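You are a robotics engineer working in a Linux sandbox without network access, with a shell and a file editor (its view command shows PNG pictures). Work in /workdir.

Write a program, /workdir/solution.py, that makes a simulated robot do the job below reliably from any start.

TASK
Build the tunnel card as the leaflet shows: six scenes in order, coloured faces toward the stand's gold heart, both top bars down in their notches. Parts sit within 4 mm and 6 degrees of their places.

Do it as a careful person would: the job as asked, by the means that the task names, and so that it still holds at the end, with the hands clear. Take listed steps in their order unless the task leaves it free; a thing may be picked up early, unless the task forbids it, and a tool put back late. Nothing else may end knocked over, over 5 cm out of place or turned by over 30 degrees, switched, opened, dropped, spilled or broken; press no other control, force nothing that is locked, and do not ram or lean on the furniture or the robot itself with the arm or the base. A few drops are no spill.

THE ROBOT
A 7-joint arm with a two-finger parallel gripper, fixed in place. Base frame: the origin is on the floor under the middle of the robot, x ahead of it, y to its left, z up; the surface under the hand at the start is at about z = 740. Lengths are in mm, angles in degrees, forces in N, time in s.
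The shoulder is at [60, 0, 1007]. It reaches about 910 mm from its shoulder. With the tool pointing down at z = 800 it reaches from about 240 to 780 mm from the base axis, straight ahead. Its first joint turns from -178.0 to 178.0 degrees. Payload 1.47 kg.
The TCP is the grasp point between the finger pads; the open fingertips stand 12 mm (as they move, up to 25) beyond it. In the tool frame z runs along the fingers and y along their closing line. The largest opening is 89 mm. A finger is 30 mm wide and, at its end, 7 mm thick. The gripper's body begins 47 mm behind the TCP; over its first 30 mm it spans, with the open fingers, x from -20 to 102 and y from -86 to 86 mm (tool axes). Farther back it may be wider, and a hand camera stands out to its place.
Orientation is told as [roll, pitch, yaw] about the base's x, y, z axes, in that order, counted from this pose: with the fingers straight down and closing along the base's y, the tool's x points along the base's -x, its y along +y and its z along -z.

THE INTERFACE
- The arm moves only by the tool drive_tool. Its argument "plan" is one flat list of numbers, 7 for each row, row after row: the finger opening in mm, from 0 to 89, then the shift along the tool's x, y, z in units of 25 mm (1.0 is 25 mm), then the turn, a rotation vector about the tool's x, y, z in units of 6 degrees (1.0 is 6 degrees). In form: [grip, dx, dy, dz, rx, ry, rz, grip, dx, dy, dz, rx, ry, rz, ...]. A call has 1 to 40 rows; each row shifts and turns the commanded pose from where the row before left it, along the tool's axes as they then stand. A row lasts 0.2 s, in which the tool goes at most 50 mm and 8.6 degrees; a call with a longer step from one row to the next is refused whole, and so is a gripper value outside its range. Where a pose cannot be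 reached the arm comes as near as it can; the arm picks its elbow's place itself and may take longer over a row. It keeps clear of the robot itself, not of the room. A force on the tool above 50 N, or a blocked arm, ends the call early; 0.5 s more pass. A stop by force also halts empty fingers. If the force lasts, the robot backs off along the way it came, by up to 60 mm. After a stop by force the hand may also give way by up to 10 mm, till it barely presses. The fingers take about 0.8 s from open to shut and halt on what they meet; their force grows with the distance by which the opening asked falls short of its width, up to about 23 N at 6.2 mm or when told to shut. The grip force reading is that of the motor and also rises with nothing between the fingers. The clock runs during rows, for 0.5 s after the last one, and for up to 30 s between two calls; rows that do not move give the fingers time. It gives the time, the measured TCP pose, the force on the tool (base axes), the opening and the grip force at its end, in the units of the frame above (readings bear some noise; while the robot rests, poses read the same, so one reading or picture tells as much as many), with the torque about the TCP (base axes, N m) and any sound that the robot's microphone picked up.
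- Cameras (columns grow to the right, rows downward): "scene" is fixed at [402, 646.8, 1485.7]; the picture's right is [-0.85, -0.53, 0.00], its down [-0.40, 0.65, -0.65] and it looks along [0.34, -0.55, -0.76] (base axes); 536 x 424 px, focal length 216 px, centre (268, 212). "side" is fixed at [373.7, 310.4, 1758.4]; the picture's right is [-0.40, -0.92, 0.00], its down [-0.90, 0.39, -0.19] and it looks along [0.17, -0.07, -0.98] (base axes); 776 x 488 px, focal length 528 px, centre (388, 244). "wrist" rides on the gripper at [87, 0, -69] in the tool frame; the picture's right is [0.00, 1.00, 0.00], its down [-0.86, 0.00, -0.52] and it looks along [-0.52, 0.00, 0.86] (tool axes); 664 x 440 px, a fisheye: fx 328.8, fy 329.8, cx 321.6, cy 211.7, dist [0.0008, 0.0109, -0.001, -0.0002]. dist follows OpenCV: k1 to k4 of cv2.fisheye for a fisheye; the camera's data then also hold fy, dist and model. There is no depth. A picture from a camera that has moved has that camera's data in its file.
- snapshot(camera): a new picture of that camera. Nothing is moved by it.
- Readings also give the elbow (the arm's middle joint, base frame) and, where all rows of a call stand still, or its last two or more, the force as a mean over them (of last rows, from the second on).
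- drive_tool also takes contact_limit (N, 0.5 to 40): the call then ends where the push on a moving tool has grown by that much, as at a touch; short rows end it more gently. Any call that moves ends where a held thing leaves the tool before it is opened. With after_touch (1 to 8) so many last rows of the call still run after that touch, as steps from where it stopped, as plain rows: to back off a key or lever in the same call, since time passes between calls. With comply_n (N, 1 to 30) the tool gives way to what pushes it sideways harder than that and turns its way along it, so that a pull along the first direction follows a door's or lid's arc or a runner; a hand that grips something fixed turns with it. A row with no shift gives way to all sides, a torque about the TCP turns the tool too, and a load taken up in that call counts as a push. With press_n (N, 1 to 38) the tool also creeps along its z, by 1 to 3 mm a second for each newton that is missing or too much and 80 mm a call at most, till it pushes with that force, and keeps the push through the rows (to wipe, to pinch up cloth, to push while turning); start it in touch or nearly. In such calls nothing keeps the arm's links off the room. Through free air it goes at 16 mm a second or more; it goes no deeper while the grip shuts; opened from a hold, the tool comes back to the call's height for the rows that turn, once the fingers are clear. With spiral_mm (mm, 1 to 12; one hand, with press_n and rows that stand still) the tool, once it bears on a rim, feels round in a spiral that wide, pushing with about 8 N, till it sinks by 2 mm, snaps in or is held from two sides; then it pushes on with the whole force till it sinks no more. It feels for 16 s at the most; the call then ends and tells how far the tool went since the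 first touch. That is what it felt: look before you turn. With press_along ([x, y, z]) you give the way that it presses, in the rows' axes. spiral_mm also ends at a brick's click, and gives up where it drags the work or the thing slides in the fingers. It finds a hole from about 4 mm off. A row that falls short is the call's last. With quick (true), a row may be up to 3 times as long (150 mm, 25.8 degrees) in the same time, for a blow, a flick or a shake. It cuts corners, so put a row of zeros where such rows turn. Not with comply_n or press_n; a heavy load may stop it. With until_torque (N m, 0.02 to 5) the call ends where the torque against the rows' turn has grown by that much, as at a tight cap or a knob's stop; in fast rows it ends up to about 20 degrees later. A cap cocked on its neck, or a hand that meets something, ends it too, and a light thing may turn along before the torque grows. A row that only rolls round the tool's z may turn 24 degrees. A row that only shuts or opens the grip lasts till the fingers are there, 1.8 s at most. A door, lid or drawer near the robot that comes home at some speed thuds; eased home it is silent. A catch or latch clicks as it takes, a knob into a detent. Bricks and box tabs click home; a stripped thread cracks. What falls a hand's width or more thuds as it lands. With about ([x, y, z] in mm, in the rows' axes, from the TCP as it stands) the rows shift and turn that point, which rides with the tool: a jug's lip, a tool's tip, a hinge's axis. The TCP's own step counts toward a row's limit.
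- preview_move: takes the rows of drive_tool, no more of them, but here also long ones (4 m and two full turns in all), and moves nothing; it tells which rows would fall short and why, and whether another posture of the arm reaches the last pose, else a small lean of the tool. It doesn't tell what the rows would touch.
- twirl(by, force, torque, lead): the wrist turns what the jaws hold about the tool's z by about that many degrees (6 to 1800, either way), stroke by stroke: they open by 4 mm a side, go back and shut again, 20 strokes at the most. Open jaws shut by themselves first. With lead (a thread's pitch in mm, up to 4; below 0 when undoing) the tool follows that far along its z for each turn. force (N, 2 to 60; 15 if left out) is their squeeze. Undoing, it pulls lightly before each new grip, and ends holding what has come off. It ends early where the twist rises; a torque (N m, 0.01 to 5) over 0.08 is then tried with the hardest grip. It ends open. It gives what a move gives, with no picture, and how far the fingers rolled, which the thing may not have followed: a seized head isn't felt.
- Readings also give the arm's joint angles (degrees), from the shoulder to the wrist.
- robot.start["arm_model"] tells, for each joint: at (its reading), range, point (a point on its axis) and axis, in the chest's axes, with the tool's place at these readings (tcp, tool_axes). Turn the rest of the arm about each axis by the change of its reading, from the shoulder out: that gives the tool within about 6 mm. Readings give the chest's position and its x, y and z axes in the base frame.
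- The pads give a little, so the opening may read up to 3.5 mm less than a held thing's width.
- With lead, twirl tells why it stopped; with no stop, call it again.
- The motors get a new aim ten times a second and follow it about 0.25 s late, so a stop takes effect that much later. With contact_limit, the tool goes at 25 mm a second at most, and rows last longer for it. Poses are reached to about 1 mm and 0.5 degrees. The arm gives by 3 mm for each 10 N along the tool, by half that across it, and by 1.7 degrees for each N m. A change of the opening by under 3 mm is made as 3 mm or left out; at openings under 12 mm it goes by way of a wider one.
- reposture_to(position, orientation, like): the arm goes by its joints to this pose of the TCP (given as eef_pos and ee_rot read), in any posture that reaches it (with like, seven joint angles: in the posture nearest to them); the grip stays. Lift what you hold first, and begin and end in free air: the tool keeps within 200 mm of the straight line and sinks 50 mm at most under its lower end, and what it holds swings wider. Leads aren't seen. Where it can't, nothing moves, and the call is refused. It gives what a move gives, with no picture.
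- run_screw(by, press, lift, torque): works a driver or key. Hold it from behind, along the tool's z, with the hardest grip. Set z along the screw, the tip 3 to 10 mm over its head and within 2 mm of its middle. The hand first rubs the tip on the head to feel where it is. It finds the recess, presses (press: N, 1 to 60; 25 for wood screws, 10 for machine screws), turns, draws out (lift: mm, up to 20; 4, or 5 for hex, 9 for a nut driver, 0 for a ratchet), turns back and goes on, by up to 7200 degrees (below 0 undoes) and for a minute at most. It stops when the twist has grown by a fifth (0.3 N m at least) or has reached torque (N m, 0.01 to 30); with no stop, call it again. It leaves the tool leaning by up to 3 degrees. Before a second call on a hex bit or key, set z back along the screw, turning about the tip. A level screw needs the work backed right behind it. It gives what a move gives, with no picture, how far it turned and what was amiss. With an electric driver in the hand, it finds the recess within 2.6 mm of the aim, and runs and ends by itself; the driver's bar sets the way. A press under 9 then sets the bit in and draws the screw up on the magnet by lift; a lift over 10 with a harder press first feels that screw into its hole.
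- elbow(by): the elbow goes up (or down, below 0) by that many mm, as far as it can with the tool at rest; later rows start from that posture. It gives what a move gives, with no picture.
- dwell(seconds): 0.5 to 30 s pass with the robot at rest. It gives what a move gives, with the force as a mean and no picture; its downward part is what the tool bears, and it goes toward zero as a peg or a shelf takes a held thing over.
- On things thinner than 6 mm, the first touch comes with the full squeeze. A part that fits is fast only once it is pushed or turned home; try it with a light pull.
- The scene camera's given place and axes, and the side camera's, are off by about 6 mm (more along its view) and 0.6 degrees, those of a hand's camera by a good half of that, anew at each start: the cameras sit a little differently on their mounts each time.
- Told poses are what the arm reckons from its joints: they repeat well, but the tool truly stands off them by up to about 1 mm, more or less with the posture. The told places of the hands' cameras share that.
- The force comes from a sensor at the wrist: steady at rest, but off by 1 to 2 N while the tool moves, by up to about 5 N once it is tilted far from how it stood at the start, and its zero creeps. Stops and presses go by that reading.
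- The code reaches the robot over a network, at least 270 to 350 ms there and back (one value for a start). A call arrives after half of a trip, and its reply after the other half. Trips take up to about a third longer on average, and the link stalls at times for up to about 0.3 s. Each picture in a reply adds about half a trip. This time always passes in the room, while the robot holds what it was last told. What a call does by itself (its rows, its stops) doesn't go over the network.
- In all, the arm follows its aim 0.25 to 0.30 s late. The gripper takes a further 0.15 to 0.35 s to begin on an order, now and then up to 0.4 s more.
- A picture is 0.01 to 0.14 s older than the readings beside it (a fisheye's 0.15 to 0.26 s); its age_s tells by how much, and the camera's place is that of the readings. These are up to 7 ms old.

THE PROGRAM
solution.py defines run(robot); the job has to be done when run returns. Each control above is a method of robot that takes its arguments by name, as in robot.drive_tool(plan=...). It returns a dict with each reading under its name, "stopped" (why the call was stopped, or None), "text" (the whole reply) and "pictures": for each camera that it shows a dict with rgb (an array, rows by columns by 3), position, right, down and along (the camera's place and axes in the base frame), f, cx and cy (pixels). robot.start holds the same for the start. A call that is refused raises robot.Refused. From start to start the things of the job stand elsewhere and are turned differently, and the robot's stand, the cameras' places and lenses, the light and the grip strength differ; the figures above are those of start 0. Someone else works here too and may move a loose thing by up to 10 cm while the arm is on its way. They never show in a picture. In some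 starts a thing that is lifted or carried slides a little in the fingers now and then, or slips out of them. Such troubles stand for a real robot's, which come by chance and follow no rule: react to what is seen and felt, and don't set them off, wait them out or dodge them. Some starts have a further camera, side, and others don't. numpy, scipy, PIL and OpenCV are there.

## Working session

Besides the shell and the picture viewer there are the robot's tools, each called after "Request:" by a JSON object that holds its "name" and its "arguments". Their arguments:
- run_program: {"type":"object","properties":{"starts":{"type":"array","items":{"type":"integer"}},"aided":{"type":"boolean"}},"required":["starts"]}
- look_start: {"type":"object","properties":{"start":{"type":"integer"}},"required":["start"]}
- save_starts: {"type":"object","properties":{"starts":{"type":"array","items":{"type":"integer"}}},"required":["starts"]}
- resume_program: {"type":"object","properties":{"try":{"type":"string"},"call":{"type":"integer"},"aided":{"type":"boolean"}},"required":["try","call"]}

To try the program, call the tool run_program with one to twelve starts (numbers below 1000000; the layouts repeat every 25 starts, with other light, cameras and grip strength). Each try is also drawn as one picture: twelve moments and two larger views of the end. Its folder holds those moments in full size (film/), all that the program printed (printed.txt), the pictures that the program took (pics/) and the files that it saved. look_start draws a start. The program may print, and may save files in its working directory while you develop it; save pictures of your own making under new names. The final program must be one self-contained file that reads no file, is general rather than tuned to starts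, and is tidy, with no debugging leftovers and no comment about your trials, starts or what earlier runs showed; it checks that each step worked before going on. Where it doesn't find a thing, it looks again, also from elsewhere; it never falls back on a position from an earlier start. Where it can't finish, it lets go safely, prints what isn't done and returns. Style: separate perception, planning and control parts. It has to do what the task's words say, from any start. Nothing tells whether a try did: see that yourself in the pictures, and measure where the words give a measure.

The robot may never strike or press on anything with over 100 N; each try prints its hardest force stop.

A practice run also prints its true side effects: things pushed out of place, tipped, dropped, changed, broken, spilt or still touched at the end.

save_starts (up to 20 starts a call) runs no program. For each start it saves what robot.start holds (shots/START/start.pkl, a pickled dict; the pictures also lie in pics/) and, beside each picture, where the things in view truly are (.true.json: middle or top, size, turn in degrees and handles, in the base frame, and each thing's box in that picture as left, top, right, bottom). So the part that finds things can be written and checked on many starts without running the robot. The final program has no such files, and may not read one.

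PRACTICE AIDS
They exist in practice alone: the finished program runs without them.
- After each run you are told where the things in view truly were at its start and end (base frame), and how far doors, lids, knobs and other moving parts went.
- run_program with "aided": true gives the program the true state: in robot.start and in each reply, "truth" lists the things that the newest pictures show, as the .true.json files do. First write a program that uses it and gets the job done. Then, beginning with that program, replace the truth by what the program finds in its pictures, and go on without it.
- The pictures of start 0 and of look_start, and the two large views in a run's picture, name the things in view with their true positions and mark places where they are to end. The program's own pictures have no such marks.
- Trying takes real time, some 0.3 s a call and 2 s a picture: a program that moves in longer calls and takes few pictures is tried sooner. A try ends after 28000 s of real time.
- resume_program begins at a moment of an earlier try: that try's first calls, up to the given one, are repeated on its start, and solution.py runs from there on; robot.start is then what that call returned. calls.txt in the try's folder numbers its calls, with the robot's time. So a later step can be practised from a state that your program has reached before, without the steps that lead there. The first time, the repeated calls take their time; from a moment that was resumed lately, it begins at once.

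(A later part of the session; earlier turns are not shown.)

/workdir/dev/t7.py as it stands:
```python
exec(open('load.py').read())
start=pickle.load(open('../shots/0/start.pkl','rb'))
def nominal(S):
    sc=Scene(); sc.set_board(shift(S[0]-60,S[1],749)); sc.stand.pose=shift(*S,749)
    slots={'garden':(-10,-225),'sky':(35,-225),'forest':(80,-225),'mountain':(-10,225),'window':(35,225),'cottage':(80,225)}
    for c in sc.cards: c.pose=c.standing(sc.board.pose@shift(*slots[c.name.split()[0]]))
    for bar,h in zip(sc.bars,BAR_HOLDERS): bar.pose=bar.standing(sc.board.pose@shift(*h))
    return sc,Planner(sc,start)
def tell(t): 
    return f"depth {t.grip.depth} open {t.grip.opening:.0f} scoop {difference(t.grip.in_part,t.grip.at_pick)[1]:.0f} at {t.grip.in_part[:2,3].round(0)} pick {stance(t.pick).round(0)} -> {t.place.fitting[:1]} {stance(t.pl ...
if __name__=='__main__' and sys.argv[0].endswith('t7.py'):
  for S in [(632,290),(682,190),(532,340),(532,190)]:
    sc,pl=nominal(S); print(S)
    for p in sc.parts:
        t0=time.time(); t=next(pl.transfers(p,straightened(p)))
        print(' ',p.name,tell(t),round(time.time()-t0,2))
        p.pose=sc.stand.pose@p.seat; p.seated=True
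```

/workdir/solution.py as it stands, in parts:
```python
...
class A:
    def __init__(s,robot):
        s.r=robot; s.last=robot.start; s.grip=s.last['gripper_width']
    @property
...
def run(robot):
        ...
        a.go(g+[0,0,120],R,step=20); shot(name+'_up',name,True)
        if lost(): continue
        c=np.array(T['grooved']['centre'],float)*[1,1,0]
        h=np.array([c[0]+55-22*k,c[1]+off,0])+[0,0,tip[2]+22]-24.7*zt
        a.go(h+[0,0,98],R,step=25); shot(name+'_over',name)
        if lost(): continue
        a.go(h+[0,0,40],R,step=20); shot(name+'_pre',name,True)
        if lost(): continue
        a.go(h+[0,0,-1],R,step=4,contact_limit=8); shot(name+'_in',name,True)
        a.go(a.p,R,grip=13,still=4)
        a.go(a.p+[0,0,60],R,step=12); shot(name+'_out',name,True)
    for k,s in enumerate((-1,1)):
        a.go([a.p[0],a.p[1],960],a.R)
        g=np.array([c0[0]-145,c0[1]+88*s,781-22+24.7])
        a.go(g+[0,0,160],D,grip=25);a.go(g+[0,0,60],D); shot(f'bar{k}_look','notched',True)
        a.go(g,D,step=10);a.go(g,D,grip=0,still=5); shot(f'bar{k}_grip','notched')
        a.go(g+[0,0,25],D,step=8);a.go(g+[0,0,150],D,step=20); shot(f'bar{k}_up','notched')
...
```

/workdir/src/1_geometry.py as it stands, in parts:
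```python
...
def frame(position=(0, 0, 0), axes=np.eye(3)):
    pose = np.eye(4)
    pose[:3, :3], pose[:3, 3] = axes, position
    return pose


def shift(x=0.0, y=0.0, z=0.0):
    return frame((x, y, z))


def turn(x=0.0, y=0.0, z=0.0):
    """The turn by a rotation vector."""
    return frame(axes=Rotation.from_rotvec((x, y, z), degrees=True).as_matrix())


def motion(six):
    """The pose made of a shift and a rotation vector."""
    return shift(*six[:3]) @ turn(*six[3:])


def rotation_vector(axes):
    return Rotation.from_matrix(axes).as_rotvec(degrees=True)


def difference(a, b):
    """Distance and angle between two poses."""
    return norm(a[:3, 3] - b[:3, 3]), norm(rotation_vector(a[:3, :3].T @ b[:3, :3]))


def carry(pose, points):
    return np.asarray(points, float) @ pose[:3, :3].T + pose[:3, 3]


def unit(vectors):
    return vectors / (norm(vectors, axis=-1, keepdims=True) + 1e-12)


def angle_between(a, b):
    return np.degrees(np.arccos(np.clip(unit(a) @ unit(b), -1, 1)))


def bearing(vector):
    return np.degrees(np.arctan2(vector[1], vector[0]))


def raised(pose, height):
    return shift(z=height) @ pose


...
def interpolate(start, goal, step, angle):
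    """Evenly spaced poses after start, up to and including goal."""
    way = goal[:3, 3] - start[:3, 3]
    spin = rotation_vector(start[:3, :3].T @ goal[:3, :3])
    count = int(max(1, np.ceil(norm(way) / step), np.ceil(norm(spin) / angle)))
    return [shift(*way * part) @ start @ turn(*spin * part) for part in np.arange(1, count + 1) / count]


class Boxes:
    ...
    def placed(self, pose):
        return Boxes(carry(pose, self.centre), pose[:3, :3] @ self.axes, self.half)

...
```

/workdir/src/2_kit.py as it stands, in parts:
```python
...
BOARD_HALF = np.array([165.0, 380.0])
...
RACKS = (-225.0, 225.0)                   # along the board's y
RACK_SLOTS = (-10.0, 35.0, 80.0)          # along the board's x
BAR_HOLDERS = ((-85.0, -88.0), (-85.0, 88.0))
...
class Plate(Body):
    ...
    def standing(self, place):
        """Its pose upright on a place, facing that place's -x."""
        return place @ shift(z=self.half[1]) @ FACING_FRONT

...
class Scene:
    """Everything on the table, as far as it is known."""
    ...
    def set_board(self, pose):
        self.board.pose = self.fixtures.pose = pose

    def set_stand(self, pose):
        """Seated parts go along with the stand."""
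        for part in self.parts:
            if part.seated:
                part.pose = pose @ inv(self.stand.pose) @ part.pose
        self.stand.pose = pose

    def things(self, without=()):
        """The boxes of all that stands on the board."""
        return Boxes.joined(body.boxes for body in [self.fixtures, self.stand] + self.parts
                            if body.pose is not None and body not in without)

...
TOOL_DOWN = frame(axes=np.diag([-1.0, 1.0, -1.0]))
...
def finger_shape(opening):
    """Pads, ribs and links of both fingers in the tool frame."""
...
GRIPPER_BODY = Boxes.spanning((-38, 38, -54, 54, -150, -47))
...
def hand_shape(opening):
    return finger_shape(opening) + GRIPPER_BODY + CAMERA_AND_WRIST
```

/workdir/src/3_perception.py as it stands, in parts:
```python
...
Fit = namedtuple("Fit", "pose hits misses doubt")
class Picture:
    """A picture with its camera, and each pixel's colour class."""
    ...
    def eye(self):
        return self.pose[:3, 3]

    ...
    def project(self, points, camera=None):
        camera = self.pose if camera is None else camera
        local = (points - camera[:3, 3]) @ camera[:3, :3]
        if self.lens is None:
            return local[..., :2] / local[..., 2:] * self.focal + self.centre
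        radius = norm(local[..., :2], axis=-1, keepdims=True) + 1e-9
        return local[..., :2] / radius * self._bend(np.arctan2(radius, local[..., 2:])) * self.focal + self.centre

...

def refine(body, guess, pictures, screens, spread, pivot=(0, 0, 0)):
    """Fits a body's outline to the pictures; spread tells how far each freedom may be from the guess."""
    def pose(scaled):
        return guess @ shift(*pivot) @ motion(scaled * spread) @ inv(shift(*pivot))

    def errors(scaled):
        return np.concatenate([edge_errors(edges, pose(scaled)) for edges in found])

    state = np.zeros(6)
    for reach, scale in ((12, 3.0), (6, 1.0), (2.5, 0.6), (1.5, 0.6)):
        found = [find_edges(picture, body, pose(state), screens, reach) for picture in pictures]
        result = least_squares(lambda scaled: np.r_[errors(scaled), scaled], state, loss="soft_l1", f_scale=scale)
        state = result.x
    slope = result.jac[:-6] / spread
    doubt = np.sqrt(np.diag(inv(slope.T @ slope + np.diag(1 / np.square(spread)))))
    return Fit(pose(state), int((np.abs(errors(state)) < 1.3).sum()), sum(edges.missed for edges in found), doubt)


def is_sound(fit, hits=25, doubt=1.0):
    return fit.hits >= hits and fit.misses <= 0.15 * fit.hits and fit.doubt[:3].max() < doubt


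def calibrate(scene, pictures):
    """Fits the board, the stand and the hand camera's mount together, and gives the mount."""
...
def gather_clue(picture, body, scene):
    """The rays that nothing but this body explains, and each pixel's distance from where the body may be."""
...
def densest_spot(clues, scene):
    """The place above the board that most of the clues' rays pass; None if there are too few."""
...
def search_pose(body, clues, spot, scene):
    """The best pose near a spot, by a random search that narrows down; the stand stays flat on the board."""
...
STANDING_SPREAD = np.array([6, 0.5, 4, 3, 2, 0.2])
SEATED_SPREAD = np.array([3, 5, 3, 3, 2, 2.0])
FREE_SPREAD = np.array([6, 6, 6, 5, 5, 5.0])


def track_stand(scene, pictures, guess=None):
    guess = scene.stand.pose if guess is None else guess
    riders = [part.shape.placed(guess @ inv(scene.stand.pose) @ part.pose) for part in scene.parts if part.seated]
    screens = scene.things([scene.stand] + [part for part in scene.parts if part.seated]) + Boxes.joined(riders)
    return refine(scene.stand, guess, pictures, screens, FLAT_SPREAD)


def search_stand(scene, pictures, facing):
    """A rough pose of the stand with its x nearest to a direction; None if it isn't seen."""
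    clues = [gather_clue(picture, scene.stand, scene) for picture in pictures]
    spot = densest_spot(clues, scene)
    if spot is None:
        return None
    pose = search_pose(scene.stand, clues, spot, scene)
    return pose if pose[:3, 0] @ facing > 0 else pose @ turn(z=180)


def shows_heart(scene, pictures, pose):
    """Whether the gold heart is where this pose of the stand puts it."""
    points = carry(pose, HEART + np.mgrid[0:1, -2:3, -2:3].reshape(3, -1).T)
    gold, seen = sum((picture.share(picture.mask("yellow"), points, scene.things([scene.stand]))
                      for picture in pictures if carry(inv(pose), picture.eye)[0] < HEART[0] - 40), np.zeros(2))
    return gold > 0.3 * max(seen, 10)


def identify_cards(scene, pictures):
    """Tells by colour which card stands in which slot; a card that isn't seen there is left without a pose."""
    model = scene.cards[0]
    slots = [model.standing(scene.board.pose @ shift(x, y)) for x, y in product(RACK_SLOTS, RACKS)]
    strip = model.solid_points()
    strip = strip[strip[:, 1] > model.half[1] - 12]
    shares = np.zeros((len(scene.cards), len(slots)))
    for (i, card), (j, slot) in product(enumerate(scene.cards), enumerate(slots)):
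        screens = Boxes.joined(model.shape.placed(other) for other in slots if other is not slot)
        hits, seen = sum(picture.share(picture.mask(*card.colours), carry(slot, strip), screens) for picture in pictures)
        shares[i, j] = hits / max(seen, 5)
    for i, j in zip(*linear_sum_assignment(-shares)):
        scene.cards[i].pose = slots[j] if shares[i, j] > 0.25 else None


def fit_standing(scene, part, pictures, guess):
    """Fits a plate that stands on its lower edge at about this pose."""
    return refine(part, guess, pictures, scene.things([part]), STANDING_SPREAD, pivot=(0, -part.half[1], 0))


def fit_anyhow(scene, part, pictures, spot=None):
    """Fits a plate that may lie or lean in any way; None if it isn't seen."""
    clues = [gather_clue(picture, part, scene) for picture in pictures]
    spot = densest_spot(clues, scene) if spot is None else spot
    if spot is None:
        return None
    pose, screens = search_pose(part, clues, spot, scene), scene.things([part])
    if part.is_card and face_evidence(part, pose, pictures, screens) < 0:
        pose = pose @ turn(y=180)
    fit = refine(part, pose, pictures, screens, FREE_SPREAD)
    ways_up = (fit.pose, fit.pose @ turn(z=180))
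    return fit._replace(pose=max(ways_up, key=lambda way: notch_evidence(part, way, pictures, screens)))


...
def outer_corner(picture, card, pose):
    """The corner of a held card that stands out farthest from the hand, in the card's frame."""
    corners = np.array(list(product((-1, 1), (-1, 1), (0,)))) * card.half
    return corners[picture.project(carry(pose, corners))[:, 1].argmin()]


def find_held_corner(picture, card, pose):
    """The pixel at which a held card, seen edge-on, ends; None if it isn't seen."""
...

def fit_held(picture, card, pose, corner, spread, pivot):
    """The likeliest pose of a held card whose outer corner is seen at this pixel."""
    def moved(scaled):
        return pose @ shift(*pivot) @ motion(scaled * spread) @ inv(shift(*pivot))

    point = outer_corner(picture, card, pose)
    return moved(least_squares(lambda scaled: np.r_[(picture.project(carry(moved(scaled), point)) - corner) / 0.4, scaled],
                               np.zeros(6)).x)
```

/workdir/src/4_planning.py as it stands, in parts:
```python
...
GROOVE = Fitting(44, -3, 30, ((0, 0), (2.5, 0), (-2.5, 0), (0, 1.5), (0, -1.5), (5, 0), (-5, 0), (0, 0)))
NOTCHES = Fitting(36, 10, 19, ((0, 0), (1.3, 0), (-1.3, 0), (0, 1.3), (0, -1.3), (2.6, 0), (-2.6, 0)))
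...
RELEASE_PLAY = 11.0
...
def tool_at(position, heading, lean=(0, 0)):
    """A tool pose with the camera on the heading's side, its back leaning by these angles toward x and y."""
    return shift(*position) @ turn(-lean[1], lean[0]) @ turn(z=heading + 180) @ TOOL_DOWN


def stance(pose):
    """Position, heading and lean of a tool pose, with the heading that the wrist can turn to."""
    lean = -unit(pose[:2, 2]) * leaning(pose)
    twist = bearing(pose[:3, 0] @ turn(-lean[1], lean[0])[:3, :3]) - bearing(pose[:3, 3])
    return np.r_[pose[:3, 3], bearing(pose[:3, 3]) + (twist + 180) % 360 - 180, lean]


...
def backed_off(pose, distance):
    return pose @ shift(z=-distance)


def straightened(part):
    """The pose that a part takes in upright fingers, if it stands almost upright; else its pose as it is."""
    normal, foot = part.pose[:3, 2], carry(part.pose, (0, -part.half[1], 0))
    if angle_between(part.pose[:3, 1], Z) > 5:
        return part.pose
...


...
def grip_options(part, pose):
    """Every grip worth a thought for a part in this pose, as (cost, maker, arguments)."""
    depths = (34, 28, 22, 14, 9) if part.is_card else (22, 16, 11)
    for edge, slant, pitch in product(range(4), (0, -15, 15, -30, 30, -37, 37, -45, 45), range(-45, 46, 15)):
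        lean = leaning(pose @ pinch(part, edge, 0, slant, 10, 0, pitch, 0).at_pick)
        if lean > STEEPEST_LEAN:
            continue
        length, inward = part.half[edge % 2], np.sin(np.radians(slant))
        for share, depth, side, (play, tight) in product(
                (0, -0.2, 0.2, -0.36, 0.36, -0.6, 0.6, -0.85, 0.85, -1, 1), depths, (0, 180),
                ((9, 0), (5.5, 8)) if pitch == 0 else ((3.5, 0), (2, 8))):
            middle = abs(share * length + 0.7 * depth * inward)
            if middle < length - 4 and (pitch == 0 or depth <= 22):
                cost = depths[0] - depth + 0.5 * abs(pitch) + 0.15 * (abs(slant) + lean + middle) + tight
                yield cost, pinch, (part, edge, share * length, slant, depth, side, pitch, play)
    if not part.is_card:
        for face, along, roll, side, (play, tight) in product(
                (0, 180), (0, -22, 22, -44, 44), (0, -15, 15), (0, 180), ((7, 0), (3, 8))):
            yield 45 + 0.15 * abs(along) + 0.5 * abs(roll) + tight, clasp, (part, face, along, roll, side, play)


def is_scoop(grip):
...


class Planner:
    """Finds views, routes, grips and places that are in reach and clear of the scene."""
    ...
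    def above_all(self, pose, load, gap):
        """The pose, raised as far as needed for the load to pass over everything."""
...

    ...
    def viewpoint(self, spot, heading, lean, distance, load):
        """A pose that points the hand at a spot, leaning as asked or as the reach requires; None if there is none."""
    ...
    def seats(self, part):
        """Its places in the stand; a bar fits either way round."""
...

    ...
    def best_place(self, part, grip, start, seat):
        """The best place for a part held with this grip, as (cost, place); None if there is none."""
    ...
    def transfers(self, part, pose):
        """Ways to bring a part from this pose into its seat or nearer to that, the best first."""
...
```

```bash
cd /workdir && sed -i 's/cost = depths\[0\] - depth + 0.5 \* abs(pitch) + 0.15 \* (abs(slant) + lean + middle) + tight/cost = depths[0] - depth + 0.5 * (abs(pitch) + middle) + 0.1 * (abs(slant) + lean) + tight/' src/4_planning.py && cd dev && python t7.py | grep -v bar
```

```text
(632, 290)
  sky card depth 34 open 20 scoop 0 at [-2. 44.] pick [607.  67. 845.  90.  -0. -15.] -> (44,) [687. 292. 867.  90.  -0. -15.] 0.95
  mountain card depth 28 open 20 scoop 0 at [-1. 49.] pick [562. 516. 851.  90.  -0. -15.] -> (44,) [665. 291. 873.  90.  -0. -15.] 0.81
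  forest card depth 34 open 20 scoop 0 at [ 0. 43.] pick [652.  65. 845.  90.  -0.  -0.] -> (44,) [643. 290. 867.  90.  -0.  -0.] 0.28
  cottage card depth 22 open 20 scoop 0 at [16. 55.] pick [652. 499. 856.  90.  -0. -37.] -> (44,) [621. 274. 878.  90.  -0. -37.] 1.42
  garden card depth 34 open 20 scoop 0 at [ 0. 43.] pick [562.  65. 845.  90.  -0.  -0.] -> (44,) [599. 290. 867.  90.  -0.  -0.] 0.22
  window card depth 22 open 20 scoop 0 at [16. 55.] pick [607. 499. 856.  90.  -0. -30.] -> (44,) [577. 274. 878.  90.  -0. -30.] 2.25
(682, 190)
  sky card depth 34 open 20 scoop 0 at [-2. 44.] pick [657. -33. 845.  90.  -0. -15.] -> (44,) [737. 192. 867.  90.  -0. -15.] 1.84
  mountain card depth 28 open 20 scoop 0 at [-1. 49.] pick [612. 416. 851.  90.  -0. -15.] -> (44,) [715. 191. 873.  90.  -0. -15.] 2.22
  forest card depth 34 open 20 scoop 0 at [ 0. 43.] pick [702. -35. 845.  90.  -0.  -0.] -> (44,) [693. 190. 867.  90.  -0.  -0.] 0.42
  cottage card depth 22 open 20 scoop 0 at [16. 55.] pick [702. 399. 856.  90.  -0. -37.] -> (44,) [671. 174. 878.  90.  -0. -37.] 2.9
  garden card depth 34 open 20 scoop 0 at [ 0. 43.] pick [612. -35. 845.  90.  -0.  -0.] -> (44,) [649. 190. 867.  90.  -0.  -0.] 0.32
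  window card depth 28 open 20 scoop 0 at [25. 49.] pick [657. 390. 851.  90.  -0. -15.] -> (44,) [627. 165. 873.  90.  -0. -15.] 2.13
(532, 340)
  sky card depth 34 open 20 scoop 0 at [ 0. 43.] pick [507. 115. 845.  90.  -0.  -0.] -> (44,) [587. 340. 867.  90.  -0.  -0.] 0.23
  mountain card depth 28 open 20 scoop 0 at [-1. 49.] pick [462. 566. 851.  90.  -0. -15.] -> (44,) [565. 341. 873.  90.  -0. -15.] 1.23
  forest card depth 34 open 20 scoop 0 at [ 0. 43.] pick [552. 115. 845.  90.  -0.  -0.] -> (44,) [543. 340. 867.  90.  -0.  -0.] 0.4
  cottage card depth 22 open 20 scoop 0 at [16. 55.] pick [552. 549. 856.  90.  -0. -30.] -> (44,) [521. 324. 878.  90.  -0. -30.] 2.83
  garden card depth 34 open 20 scoop 0 at [ 0. 43.] pick [462. 115. 845.  90.  -0.  -0.] -> (44,) [499. 340. 867.  90.  -0.  -0.] 0.42
  window card depth 28 open 20 scoop 0 at [-1. 49.] pick [507. 566. 851.  90.  -0. -15.] -> (44,) [477. 341. 873.  90.  -0. -15.] 0.84
(532, 190)
  sky card depth 34 open 20 scoop 0 at [ 0. 43.] pick [507. -35. 845.  90.  -0.  -0.] -> (44,) [587. 190. 867.  90.  -0.  -0.] 0.44
  mountain card depth 34 open 20 scoop 0 at [ 0. 43.] pick [462. 415. 845.  90.  -0.  -0.] -> (44,) [565. 190. 867.  90.  -0.  -0.] 0.48
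  forest card depth 34 open 20 scoop 0 at [ 0. 43.] pick [552. -35. 845.  90.  -0.  -0.] -> (44,) [543. 190. 867.  90.  -0.  -0.] 0.41
  cottage card depth 34 open 20 scoop 0 at [ 0. 43.] pick [552. 415. 845.  90.  -0.  -0.] -> (44,) [521. 190. 867.  90.  -0.  -0.] 0.41
  garden card depth 34 open 20 scoop 0 at [ 0. 43.] pick [462. -35. 845.  90.  -0.  -0.] -> (44,) [499. 190. 867.  90.  -0.  -0.] 0.41
  window card depth 34 open 20 scoop 0 at [ 0. 43.] pick [507. 415. 845.  90.  -0.  -0.] -> (44,) [477. 190. 867.  90.  -0.  -0.] 0.35
```

```bash
cd /workdir && sed -i 's/depths = (34, 28, 22, 14, 9) if/depths = (34, 30, 26, 22, 14, 9) if/' src/4_planning.py && python - <<'EOF'
p='src/3_perception.py'; s=open(p).read()
s=s.replace('''def track_stand(scene, pictures, guess=None):
    guess = scene.stand.pose if guess is None else guess
''','''def track_stand(scene, pictures, guess):
''')
s=s.replace('''def search_stand(scene, pictures, facing):
    """A rough pose of the stand with its x nearest to a direction; None if it isn't seen."""
    clues = [gather_clue(picture, scene.stand, scene) for picture in pictures]
    spot = densest_spot(clues, scene)
    if spot is None:
        return None
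    pose = search_pose(scene.stand, clues, spot, scene)
    return pose if pose[:3, 0] @ facing > 0 else pose @ turn(z=180)
''','''def search_stand(scene, pictures):
    """Fits the stand wherever it is now, facing about as before; None if it isn't seen."""
    clues = [gather_clue(picture, scene.stand, scene) for picture in pictures]
    spot = densest_spot(clues, scene)
    if spot is None:
        return None
    rough = search_pose(scene.stand, clues, spot, scene)
    guesses = [rough @ turn(z=angle) for angle in (0, 90, 180, 270)]
    fits = [track_stand(scene, pictures, track_stand(scene, pictures, guess).pose)
            for guess in guesses if guess[:3, 0] @ scene.stand.pose[:3, 0] > 0]
    return max(fits, key=lambda fit: fit.hits - fit.misses)


def update_stand(scene, pictures):
    """Brings the stand's pose up to date, and tells whether the pictures allowed that."""
    fit = track_stand(scene, pictures, scene.stand.pose)
    if difference(fit.pose, scene.stand.pose)[0] > 2:
        fit = track_stand(scene, pictures, fit.pose)
    if not is_sound(fit) and fit.misses > 8:
        fit = search_stand(scene, pictures)
    if is_sound(fit):
        scene.set_stand(fit.pose)
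    return is_sound(fit)
''')
s=s.replace('''    return fit.hits >= hits and fit.misses''','''    return fit is not None and fit.hits >= hits and fit.misses''')
s=s.replace('''    slots = [model.standing(scene.board.pose @ shift(x, y)) for x, y in product(RACK_SLOTS, RACKS)]
''','''    slots = scene.slots()
''').replace('''    model = scene.cards[0]
    slots = scene.slots()
''','''    model, slots = scene.cards[0], scene.slots()
''')
s=s.replace('''def fit_standing(scene, part, pictures, guess):
    """Fits a plate that stands on its lower edge at about this pose."""
    return refine(part, guess, pictures, scene.things([part]), STANDING_SPREAD, pivot=(0, -part.half[1], 0))
''','''def fit_standing(scene, part, pictures):
    """Fits a plate that stands on its lower edge near its expected pose."""
    spread = SEATED_SPREAD if part.seated else STANDING_SPREAD
    return refine(part, part.pose, pictures, scene.things([part]), spread, pivot=(0, -part.half[1], 0))
''')
s=s.replace('''def fit_anyhow(scene, part, pictures, spot=None):
    """Fits a plate that may lie or lean in any way; None if it isn't seen."""
    clues = [gather_clue(picture, part, scene) for picture in pictures]
    spot = densest_spot(clues, scene) if spot is None else spot
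''','''def find_roughly(scene, part, pictures):
    return densest_spot([gather_clue(picture, part, scene) for picture in pictures], scene)


def fit_anyhow(scene, part, pictures):
    """Fits a plate that may lie or lean in any way; None if it isn't seen."""
    clues = [gather_clue(picture, part, scene) for picture in pictures]
    spot = densest_spot(clues, scene)
''')
i=s.index('def fit_held(')
s=s[:i]+'''def fit_held(picture, card, pose, pixel, spread, pivot):
    """The likeliest pose of a held card whose outer corner is seen at this pixel."""
    def moved(scaled):
        return pose @ shift(*pivot) @ motion(scaled * spread) @ inv(shift(*pivot))

    def errors(scaled):
        return np.r_[(picture.project(carry(moved(scaled), corner)) - pixel)[1] / 0.4, scaled]

    corner = outer_corner(picture, card, pose)
    return moved(least_squares(errors, np.zeros(6)).x)


'''
s=s.replace('''FREE_SPREAD = np.array([6, 6, 6, 5, 5, 5.0])
''','''FREE_SPREAD = np.array([6, 6, 6, 5, 5, 5.0])
HELD_SPREAD = np.array([1, 4, 0, 0, 0, 1.0])
SINKING_SPREAD = np.array([0, 100, 0, 0, 0, 0.0])
''')
open(p,'w').write(s)
p='src/2_kit.py'; s=open(p).read()
s=s.replace('''    def set_stand(self, pose):''','''    def slots(self):
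        return [self.cards[0].standing(self.board.pose @ shift(x, y)) for x, y in product(RACK_SLOTS, RACKS)]

    def lay_out(self):
        """Assumes the kit as it comes: the stand in the middle, the bars in their holders, a card in each slot."""
        for card, slot in zip(self.cards, self.slots()):
            card.pose = slot
        for bar, holder in zip(self.bars, BAR_HOLDERS):
            bar.pose = bar.standing(self.board.pose @ shift(*holder))

    def set_stand(self, pose):''').replace("the stand in the middle, the bars in","the bars in")
open(p,'w').write(s)
EOF
cat > src/5_control.py <<'EOF'
# ======================================================================================
# Control
# ======================================================================================


class Setback(Exception):
    """A step did not work, and the scene has to be looked at again."""


class Arm:
    """The arm with its gripper and its hand camera."""

    def __init__(self, robot):
        self.robot, self.mount = robot, np.eye(4)
        self._read(robot.start)
        self.aim, self.opening = self.pose, self.width

    def _read(self, reply):
        tilt = Rotation.from_euler("xyz", reply["ee_rot"], degrees=True).as_matrix()
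        self.pose, self.width = frame(reply["eef_pos"], tilt) @ TOOL_DOWN, reply["gripper_width"]

    def _rows(self, poses):
        steps = [inv(before) @ pose for before, pose in zip([self.aim] + poses, poses)]
        return [float(value) for step in steps
                for value in (self.opening, *step[:3, 3] / 25, *rotation_vector(step[:3, :3]) / 6)]

    def _path(self, waypoints, step, angle):
        return [pose for start, goal in zip([self.aim, *waypoints], waypoints)
                for pose in interpolate(start, goal, step, angle)]

    def _drive(self, poses, **options):
        for first in range(0, len(poses), 40):
            rows = poses[first:first + 40]
            reply = self.robot.drive_tool(plan=self._rows(rows), **options)
            self._read(reply)
            self.aim = self.pose if reply["stopped"] else rows[-1]
            if reply["stopped"]:
                return reply["stopped"]
        return None

    def move(self, *waypoints, step=30.0, **options):
        """Goes through the waypoints by steps of this length, and tells why it stopped early, if it did."""
        stop = self._drive(self._path(waypoints, step, min(7.0, step)) + [waypoints[-1]], **options)
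        distance, angle = difference(self.pose, self.aim)
        if distance > 6 or angle > 4:
            self.aim = self.pose
            return "the arm fell short"
        return stop

    def reaches(self, *waypoints):
        return "would fall short" not in self.robot.preview_move(plan=self._rows(self._path(waypoints, 500, 90)))

    def settle(self):
        """Takes out what is left between the aim and the measured pose."""
        goal = self.aim
        for _ in range(3):
            distance, angle = difference(self.pose, goal)
            if distance < 0.3 and angle < 0.15:
                break
            self.aim = self.pose
            if self._drive([goal] * 3):
                break

    def set_opening(self, opening):
        if opening != self.opening:
            self.opening = opening
            self._drive([self.aim])

    def rest(self, seconds):
        self._read(self.robot.dwell(seconds=seconds))

    def reposture(self, pose):
        """Goes to a pose by the joints, elbow up."""
        heading = stance(pose)[3]
        angles = Rotation.from_matrix((pose @ TOOL_DOWN)[:3, :3]).as_euler("xyz", degrees=True)
        like = [bearing(pose[:3, 3]), 0, 0, 110, 0, 70, bearing(pose[:3, 3]) - heading]
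        self._read(self.robot.reposture_to(position=pose[:3, 3].tolist(), orientation=angles.tolist(),
                                           like=[float(angle) for angle in like]))
        self.aim = self.pose

    def picture(self, load):
        shot = self.robot.snapshot(camera="wrist")["pictures"]["wrist"]
        return Picture(shot, self.mount, load.placed(self.pose))


class Hand:
    """Moves the tool among the things, with or without a part in its fingers."""

    def __init__(self, arm, planner):
        self.arm, self.planner = arm, planner
        self.part = None          # the part that is held
        self.hold = None          # its pose in the tool frame
        self.grip = None

    def load(self, hand=hand_shape):
        shape = hand(self.arm.width)
        return shape if self.part is None else shape + self.part.shape.placed(self.hold)

    def picture(self):
        return self.arm.picture(self.load(lambda opening: finger_shape(opening) + GRIPPER_BODY))

    def check_hold(self, stop=None):
        """Raises a setback if the part is gone from the fingers."""
        if self.part is not None and (self.arm.width < 0.4 * self.grip.width or "left the tool" in (stop or "")):
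            self.arm.rest(1.0)
            if self.arm.width < 0.4 * self.grip.width:
                self.part = None
                raise Setback("it slipped out of the fingers")
            return True
        return False

    def feel(self, *waypoints, step=2.0, **options):
        """Goes on until a touch, and tells whether there was one."""
        options = options or {"contact_limit": 7}
        stop = self.arm.move(*waypoints, step=step, **options)
        if self.check_hold(stop):
            return self.feel(*waypoints[-1:], step=step, **options)
        return stop is not None

    def move(self, *waypoints, step=25.0, **options):
        stop = self.arm.move(*waypoints, step=step, **options)
        if self.check_hold(stop):
            raise Setback("it moved in the fingers")
        if stop:
            raise Setback("the hand was held up on its way")

    def travel(self, goal):
        """Goes up, over everything and down to a pose."""
        route = self.planner.route(self.arm.aim, goal, self.load())
        if not self.arm.reaches(*route, goal):
            raise Setback("the way is out of reach")
        if difference(self.arm.aim, route[0])[0] > 1:
            self.move(route[0])
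        self.move(*route[1:])
        if difference(route[-1], goal)[0] > 1:
            self.move(goal, step=5, contact_limit=8)

    def look(self, spot, heading, lean, distance):
        """A picture of a spot in a list, which is empty if no such view can be reached."""
        view = self.planner.viewpoint(spot, heading, np.array(lean, float), distance, self.load())
        if view is None or not self.arm.reaches(*self.planner.route(self.arm.aim, view, self.load()), view):
            return []
        self.travel(view)
        return [self.picture()]

    def grasp(self, part, transfer):
        grip, pick = transfer.grip, transfer.pick
        self.arm.set_opening(grip.opening)
        self.travel(backed_off(pick, grip.depth + 12))
        self.arm.settle()
        if not self.feel(pick, step=4):
            self.arm.settle()
        short = carry(inv(self.arm.pose), pick[:3, 3])
        if short[2] > 0.4 * grip.depth:
            self.move(backed_off(pick, grip.depth + 12), step=8)
            raise Setback("the fingers met something before they were round it")
        self.arm.set_opening(0)
        self.arm.rest(0.5)
        if self.arm.width < 0.4 * grip.width or (self.arm.width > grip.width + 2.5 and not is_scoop(grip)):
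            self.withdraw(grip.opening, grip.depth + 12)
            raise Setback("the fingers did not get hold of it")
        self.part, self.grip, self.hold = part, grip, shift(short[0], 0, short[2]) @ inv(grip.in_part)

    def lift(self):
        """Draws the part out gently, then raises it over everything."""
        top = self.planner.above_all(self.arm.aim, self.load(), 15)
        self.move(raised(self.arm.aim, 25), step=8)
        self.move(max(top, self.arm.aim, key=lambda pose: pose[2, 3]), step=20)
        if self.arm.width > self.grip.width + 2.5:
            raise Setback("it sits askew in the fingers")

    def withdraw(self, opening, distance):
        self.arm.set_opening(opening)
        self.arm.rest(0.5)
        self.move(backed_off(self.arm.aim, distance), step=8)

    def let_go(self):
        part, self.part = self.part, None
        part.pose = self.arm.pose @ self.hold
        self.withdraw(self.grip.width + RELEASE_PLAY, self.grip.depth + 20)


class Builder:
    """Does the job step by step, and checks each step."""

    def __init__(self, robot):
        self.robot, self.scene, self.arm = robot, Scene(), Arm(robot)
        self.planner = Planner(self.scene, robot.start)
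        self.hand = Hand(self.arm, self.planner)
        self.corner_offset = None

    # ---- Looking

    def find_board(self):
        pictures = [Picture(shot) for shot in self.robot.start["pictures"].values()]
        for direction in (30, 0, 60, -30, None):
            found = find_board(pictures)
            if found is not None and np.abs(found[1] - 2 * BOARD_HALF).max() < 50:
                return self.scene.set_board(found[0])
            if direction is not None:
                self.arm.reposture(turn(z=direction) @ tool_at((420, 0, 1150), 130))
                pictures += [self.hand.picture(), Picture(self.robot.snapshot(camera="scene")["pictures"]["scene"])]
        raise Setback("the board with the kit is not seen")

    def overview(self, *offsets):
        """Pictures from high up, at these offsets along the board."""
        pictures = []
        for offset in offsets:
            spot = carry(self.scene.board.pose, (20, offset, 20))
            pictures += self.hand.look(spot, bearing(spot) + 125, -15 * self.scene.board.pose[:2, 0], 320)
        return pictures

    def views_of_stand(self):
        stand = self.scene.stand.pose
        return [picture for heading, lean in ((90, (0, 0)), (90, (0, -28)), (0, (-28, 0)), (0, (0, 0)), (-90, (0, 0)))
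                for picture in self.hand.look(carry(stand, (0, 0, 20)), bearing(stand[:3, 3]) + heading, lean, 160)]

    def survey(self):
        """Finds the board, the stand and the cards, and calibrates the hand camera on them."""
        scene = self.scene
        self.find_board()
        scene.lay_out()
        scene.stand.pose = scene.board.pose
        self.arm.reposture(tool_at(carry(scene.board.pose, (-60, 0, 330)), bearing(scene.board.pose[:3, 3]) + 125))
        self.arm.set_opening(0)
        wide = self.overview(0, -200, 200)
        fit = search_stand(scene, wide)
        if fit is None:
            raise Setback("the stand is not seen")
        scene.set_stand(fit.pose)
        close = self.views_of_stand()
        self.arm.mount = calibrate(scene, wide + close)
        fits = [track_stand(scene, [picture], scene.stand.pose) for picture in close + wide[:1]]
        if not all(is_sound(fit) and difference(fit.pose, scene.stand.pose)[0] < 1.5 for fit in fits):
            raise Setback("the views of the stand do not agree")
        if not shows_heart(scene, wide + close, scene.stand.pose):
            scene.set_stand(scene.stand.pose @ turn(z=180))
            if not shows_heart(scene, wide + close, scene.stand.pose):
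                raise Setback("the stand's heart is not seen")
        scene.lay_out()
        identify_cards(scene, wide)

    def watch_stand(self):
        """Looks at the stand from where the hand is, and from elsewhere if need be."""
        picture = self.hand.picture()
        if not update_stand(self.scene, [picture]):
            for offset in (0, -120, 120):
                if update_stand(self.scene, self.overview(offset)):
                    return None
            raise Setback("the stand is not seen")
        return picture

    def confirm(self, part):
        """Looks at a part that is expected upright, and tells whether it is there."""
        if part.pose is None or angle_between(part.pose[:3, 1], Z) > 10:
            return False
        pictures = []
        for lean in (22, 35):
            spot = carry(part.pose, (0, part.half[1] / 3, 0))
            front = part.pose[:2, 2] * -np.sign(part.pose[:2, 2] @ spot[:2])
            pictures += self.hand.look(spot, bearing(front) - 90 + (360 if bearing(front) < 0 else 0), lean * front,
                                       part.half[1] + 95)
            update_stand(self.scene, pictures[-1:])
            fit = fit_standing(self.scene, part, pictures)
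            if is_sound(fit, doubt=1.5):
                part.pose = fit.pose
                return True
        return False

    def search(self, part):
        """Finds a part that may lie or lean anywhere."""
        part.pose, part.seated = None, False
        wide = self.overview(200, 0, -200)
        update_stand(self.scene, wide)
        spot = find_roughly(self.scene, part, wide)
        for offset in (0, 35, -35):
            if spot is None:
                break
            pictures = []
            for heading in bearing(spot) + offset + np.array([-105, -10, 105]):
                pictures += self.hand.look(spot, heading, turn(z=heading)[:2, 0] * 15, 170)
            pictures += self.hand.look(spot, bearing(spot) + offset + 90, -unit(spot[:2]) * 35, 170)
            fit = fit_anyhow(self.scene, part, pictures)
            if is_sound(fit, hits=60):
                part.pose = fit.pose
                return
            spot = None if fit is None else fit.pose[:3, 3]
        raise Setback("it is not seen well enough")

    def is_home(self, part):
        return any(distance < 3 and angle < 4.5
                   for distance, angle in (difference(part.pose, seat.pose) for seat in self.planner.seats(part)))

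    def see_corner(self, picture):
        """The held card's pose as believed, and where its outer corner is seen and expected."""
        card, pose = self.hand.part, self.arm.pose @ self.hand.hold
        return pose, find_held_corner(picture, card, pose), picture.project(carry(pose, outer_corner(picture, card, pose)))

    def note_corner(self):
        """Notes how a card just gripped shows in the picture, to tell later whether it has slid."""
        self.corner_offset = None
        if self.hand.part.is_card and not is_scoop(self.hand.grip):
            _, seen, expected = self.see_corner(self.hand.picture())
            if seen is not None and abs(seen[1] - expected[1]) < 12:
                self.corner_offset = seen - expected

    def held_pose(self, picture, spread):
        """The held card's pose as a picture shows it, and by how many pixels that differs from the belief."""
        pose, seen, expected = self.see_corner(picture)
        if seen is None:
            return pose, 0.0
        pivot = carry(inv(self.hand.hold), (0, 0, 15))
        return (fit_held(picture, self.hand.part, pose, seen - self.corner_offset, spread, pivot),
                abs((seen - self.corner_offset - expected)[1]))

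    def has_slid_far(self):
        if self.corner_offset is None:
            return False
        pose, moved = self.held_pose(self.hand.picture(), SINKING_SPREAD)
        return moved > 2.2 and not 0 < (self.arm.pose @ self.hand.hold - pose)[2, 3] < 12

    # ---- Handling

    def choose_transfer(self, part, skip):
        pose = straightened(part)
        for transfer in islice(self.planner.transfers(part, pose), skip, skip + 25):
            hand = hand_shape(transfer.grip.opening)
            before = backed_off(transfer.pick, transfer.grip.depth + 12)
            goal = transfer.place.pose @ transfer.grip.in_part
            load = hand + part.shape.placed(inv(transfer.grip.in_part))
            if self.arm.reaches(*self.planner.route(self.arm.aim, before, hand), before, transfer.pick,
                                *self.planner.route(transfer.pick, goal, load), goal):
                return transfer
        return None

    def aim_at(self, place, part):
        """The place as it is now, with the hand hovering over it."""
        in_stand = place.fitting in (GROOVE, NOTCHES)
        for _ in range(4):
            hover = raised(place.pose @ inv(self.hand.hold), place.fitting.hover)
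            above = self.planner.route(self.arm.aim, hover, self.hand.load())[-1]
            if norm((self.arm.aim - hover)[:2, 3]) < 8 and difference(self.arm.aim, hover)[1] < 4:
                self.hand.move(hover, step=5, contact_limit=8)
                there = True
            else:
                self.hand.travel(above)
                there = False
            if in_stand:
                before, picture = self.scene.stand.pose, self.watch_stand()
                place = place._replace(pose=self.scene.stand.pose @ inv(before) @ place.pose)
                if picture is not None and self.corner_offset is not None:
                    self.hand.hold = inv(self.arm.pose) @ self.held_pose(picture, HELD_SPREAD)[0]
                there = there and picture is not None and difference(before, self.scene.stand.pose)[0] < 4
            if there:
                return place
        raise Setback("the stand does not keep still")

    def put(self, part, place):
        """Lowers the held part into a place and lets go once it is in."""
        fitting, heights = place.fitting, []
        for along, across in fitting.offsets:
            place = self.aim_at(place, part)
            goal = place.pose @ shift(along, 0, across) @ inv(self.hand.hold)
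            self.hand.move(raised(goal, fitting.hover), step=5)
            self.arm.settle()
            touched = self.hand.feel(raised(goal, fitting.stop))
            heights.append((self.arm.pose - goal)[2, 3])
            if not touched or heights[-1] < max(fitting.depth - 6, max(heights) - 0.65 * fitting.depth):
                self.hand.let_go()
                part.pose, part.seated = place.pose, fitting in (GROOVE, NOTCHES)
                return
            self.hand.move(raised(self.arm.aim, fitting.hover - heights[-1]), step=8)
        raise Setback("it does not go into its place")

    def carry_out(self, part, transfer):
        origin = part.pose
        self.hand.grasp(part, transfer)
        part.pose, part.seated = None, False
        self.note_corner()
        try:
            self.hand.lift()
            if self.has_slid_far():
                self.hand.feel(raised(transfer.pick, -5), step=3)
                self.hand.let_go()
                raise Setback("it slid in the fingers and was put back")
        except Setback:
            part.pose = origin if self.hand.part is None else None
            raise
        self.put(part, transfer.place)

    def free_hand(self):
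        """Puts down what the hand still holds, as gently as it can."""
        part = self.hand.part
        if part is None:
            return
        try:
            best = self.planner.best_place(part, self.hand.grip._replace(in_part=inv(self.hand.hold)), self.arm.aim, False)
            if best is not None:
                self.put(part, best[1])
        except Setback:
            pass
        if self.hand.part is not None:
            self.hand.feel(raised(self.arm.aim, self.scene.level - self.arm.aim[2, 3]), step=4)
            self.hand.let_go()

    def install(self, part):
        """Works on a part until it is seen in its seat; tells whether it is."""
        setbacks = 0
        for _ in range(24):
            try:
                self.free_hand()
                if not self.confirm(part):
                    self.search(part)
                part.seated = self.is_home(part)
                if part.seated:
                    return True
                transfer = self.choose_transfer(part, 0)
                if transfer is None:
                    raise Setback("no grip is found")
                self.carry_out(part, transfer)
            except Setback as setback:
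                setbacks += 1
                print(f"{part.name}: {setback}")
                if setbacks > 6:
                    break
        return False

    def build(self):
        for _ in range(3):
            try:
                self.survey()
                break
            except Setback as setback:
                print(setback)
        else:
            return
        for part in self.scene.parts:
            if not self.install(part):
                break
        self.free_hand()
        self.overview(0)


def run(robot):
    builder = Builder(robot)
    builder.build()
    missing = [part.name for part in builder.scene.parts if not part.seated]
    print("Not done: " + ", ".join(missing) if missing else "The tunnel card is built.")
EOF
cat > dev/hooks.py <<'EOF'


# ---------------- practice hooks (never part of the final program)
import pickle as _pk, builtins as _bi, traceback as _tb, time as _tm
np.set_printoptions(suppress=True, legacy='1.25', linewidth=200, precision=1)
_LOG = open('log.txt', 'w'); _S = {'n': 0, 't': 0, 'truth': None}
def log(*a): _bi.print(f"[{_S['t']:6.1f}]", *a, file=_LOG, flush=True)
def print(*a): log('PRINT', *a); _bi.print(*a)
def _six(T): return None if T is None else np.r_[T[:3, 3], rotation_vector(T[:3, :3])]
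_read0 = Arm._read
def _read(self, reply):
    _read0(self, reply); _S['t'] = reply['time']; _S['truth'] = reply.get('truth') or _S['truth']
    if reply.get('stopped'): log('  stop', stance(self.pose), reply['stopped'][:70], reply['contact_force'], 'w', self.width)
Arm._read = _read
def _picture(self, load):
    r = self.robot.snapshot(camera='wrist'); shot = r['pictures']['wrist']; _S['n'] += 1
    pic = Picture(shot, self.mount, load.placed(self.pose)); pic.n = _S['n']
    sc = _S['b'].scene
    state = {b.name: (b.pose, getattr(b, 'seated', None)) for b in [sc.board, sc.stand] + sc.parts}
    if SAVE: _pk.dump(dict(shot=shot, mount=self.mount, hand=(pic.hand.centre, pic.hand.axes, pic.hand.half), tool=self.pose, state=state, truth=r.get('truth'), hold=_S['b'].hand.hold), open(f"p{_S['n']:03d}.pkl", 'wb'))
    log('  pic', _S['n'], stance(self.pose)); return pic
Arm.picture = _picture
def _fmt(v):
    if isinstance(v, Fit): return f"Fit({_six(v.pose)} hits {v.hits} miss {v.misses} doubt {v.doubt[:3].max():.2f})"
    if isinstance(v, Transfer): return f"T(depth {v.grip.depth:.0f} open {v.grip.opening:.0f} scoop {difference(v.grip.in_part, v.grip.at_pick)[1]:.0f} at {v.grip.in_part[:2, 3]} pick {stance(v.pick)} -> hover {v.place.fitting.hover} {_six(v.place.pose)})"
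    if isinstance(v, Body): return v.name
    if isinstance(v, np.ndarray) and v.shape == (4, 4): return str(_six(v))
    if isinstance(v, (list, tuple)): return '[' + ','.join(_fmt(x) for x in v[:6]) + ']'
    if isinstance(v, Picture): return f"p{getattr(v, 'n', '')}"
    if isinstance(v, (Scene, Builder, Hand, Arm, Planner, Boxes)): return ''
    if isinstance(v, float): return f"{v:.1f}"
    return str(v)[:60]
def _trace(owner, name, args=True):
    f = owner[name] if isinstance(owner, dict) else getattr(owner, name)
    def g(*a, **k):
        t = _tm.process_time(); r = f(*a, **k)
        log(name, ' '.join(_fmt(x) for x in a if not isinstance(x, (np.ndarray, Transfer, Place))) if args else '', '=>', _fmt(r), f"({_tm.process_time() - t:.1f}s)" if _tm.process_time() - t > 2 else ''); return r
    if isinstance(owner, dict): owner[name] = g
    else: setattr(owner, name, g)
for _n in ('track_stand', 'search_stand', 'fit_standing', 'fit_anyhow', 'calibrate', 'find_roughly', 'face_evidence', 'notch_evidence'): _trace(globals(), _n)
for _n in ('choose_transfer', 'held_pose', 'is_home'): _trace(Builder, _n)
_trace(Hand, 'feel', False)
_init0 = Builder.__init__
def _init(self, robot): _S['b'] = self; _init0(self, robot)
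Builder.__init__ = _init
_run0 = run
def run(robot):
    try: _run0(robot)
    except Exception: log(_tb.format_exc()); raise
SAVE = True
EOF
cat > mk.sh <<'EOF'
#!/bin/sh
# usage: mk.sh [extra dev files]; without arguments the plain program
cd /workdir; cat src/[0-9]_*.py "$@" > solution.py; python -m py_compile solution.py && wc -l solution.py; rm -rf __pycache__
EOF
chmod +x mk.sh; ./mk.sh dev/hooks.py
```

```text
1490 solution.py
```

Request:
{"name": "run_program", "arguments": {"starts": [1]}}

```text
start 1: the program ran to its end; ended at 1882 s after 859 calls; force stops 0; side effects: none; picture: runs/012_start1/film.png
truly, at the start (base frame, mm): sky scene card middle [609.0, 65.0, 801.0], turned -90.0 degrees; mountain scene card middle [563.0, 515.0, 801.0], turned -90.0 degrees; forest scene card middle [654.0, 65.0, 801.0], turned -90.0 degrees; cottage scene card middle [654.0, 515.0, 801.0], turned -90.0 degrees; garden scene card middle [564.0, 65.0, 801.0], turned -90.0 degrees; window scene card middle [605.0, 515.0, 802.0], turned -90.0 degrees; notched top bar middle [487.0, 378.0, 765.0], turned 0.0 degrees; notched top bar middle [487.0, 202.0, 765.0], turned 0.0 degrees; teal work board middle [572.0, 290.0, 752.0], turned -90.0 degrees; grooved card stand middle [632.0, 290.0, 775.0], turned -90.0 degrees
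truly, at the end (base frame, mm): sky scene card middle [687.0, 291.0, 823.0], turned -90.0 degrees; mountain scene card middle [562.0, 515.0, 801.0], turned -90.0 degrees; forest scene card middle [654.0, 65.0, 801.0], turned -90.0 degrees; cottage scene card middle [654.0, 515.0, 801.0], turned -90.0 degrees; garden scene card middle [564.0, 65.0, 801.0], turned -90.0 degrees; window scene card middle [605.0, 515.0, 801.0], turned -90.0 degrees; notched top bar middle [487.0, 378.0, 765.0], turned 0.0 degrees; notched top bar middle [487.0, 202.0, 765.0], turned 0.0 degrees; grooved card stand middle [632.0, 290.0, 775.0], turned -90.0 degrees; teal work board middle [572.0, 290.0, 752.0], turned -90.0 degrees
Not done: mountain card, forest card, cottage card, garden card, window card, right bar, left bar
```

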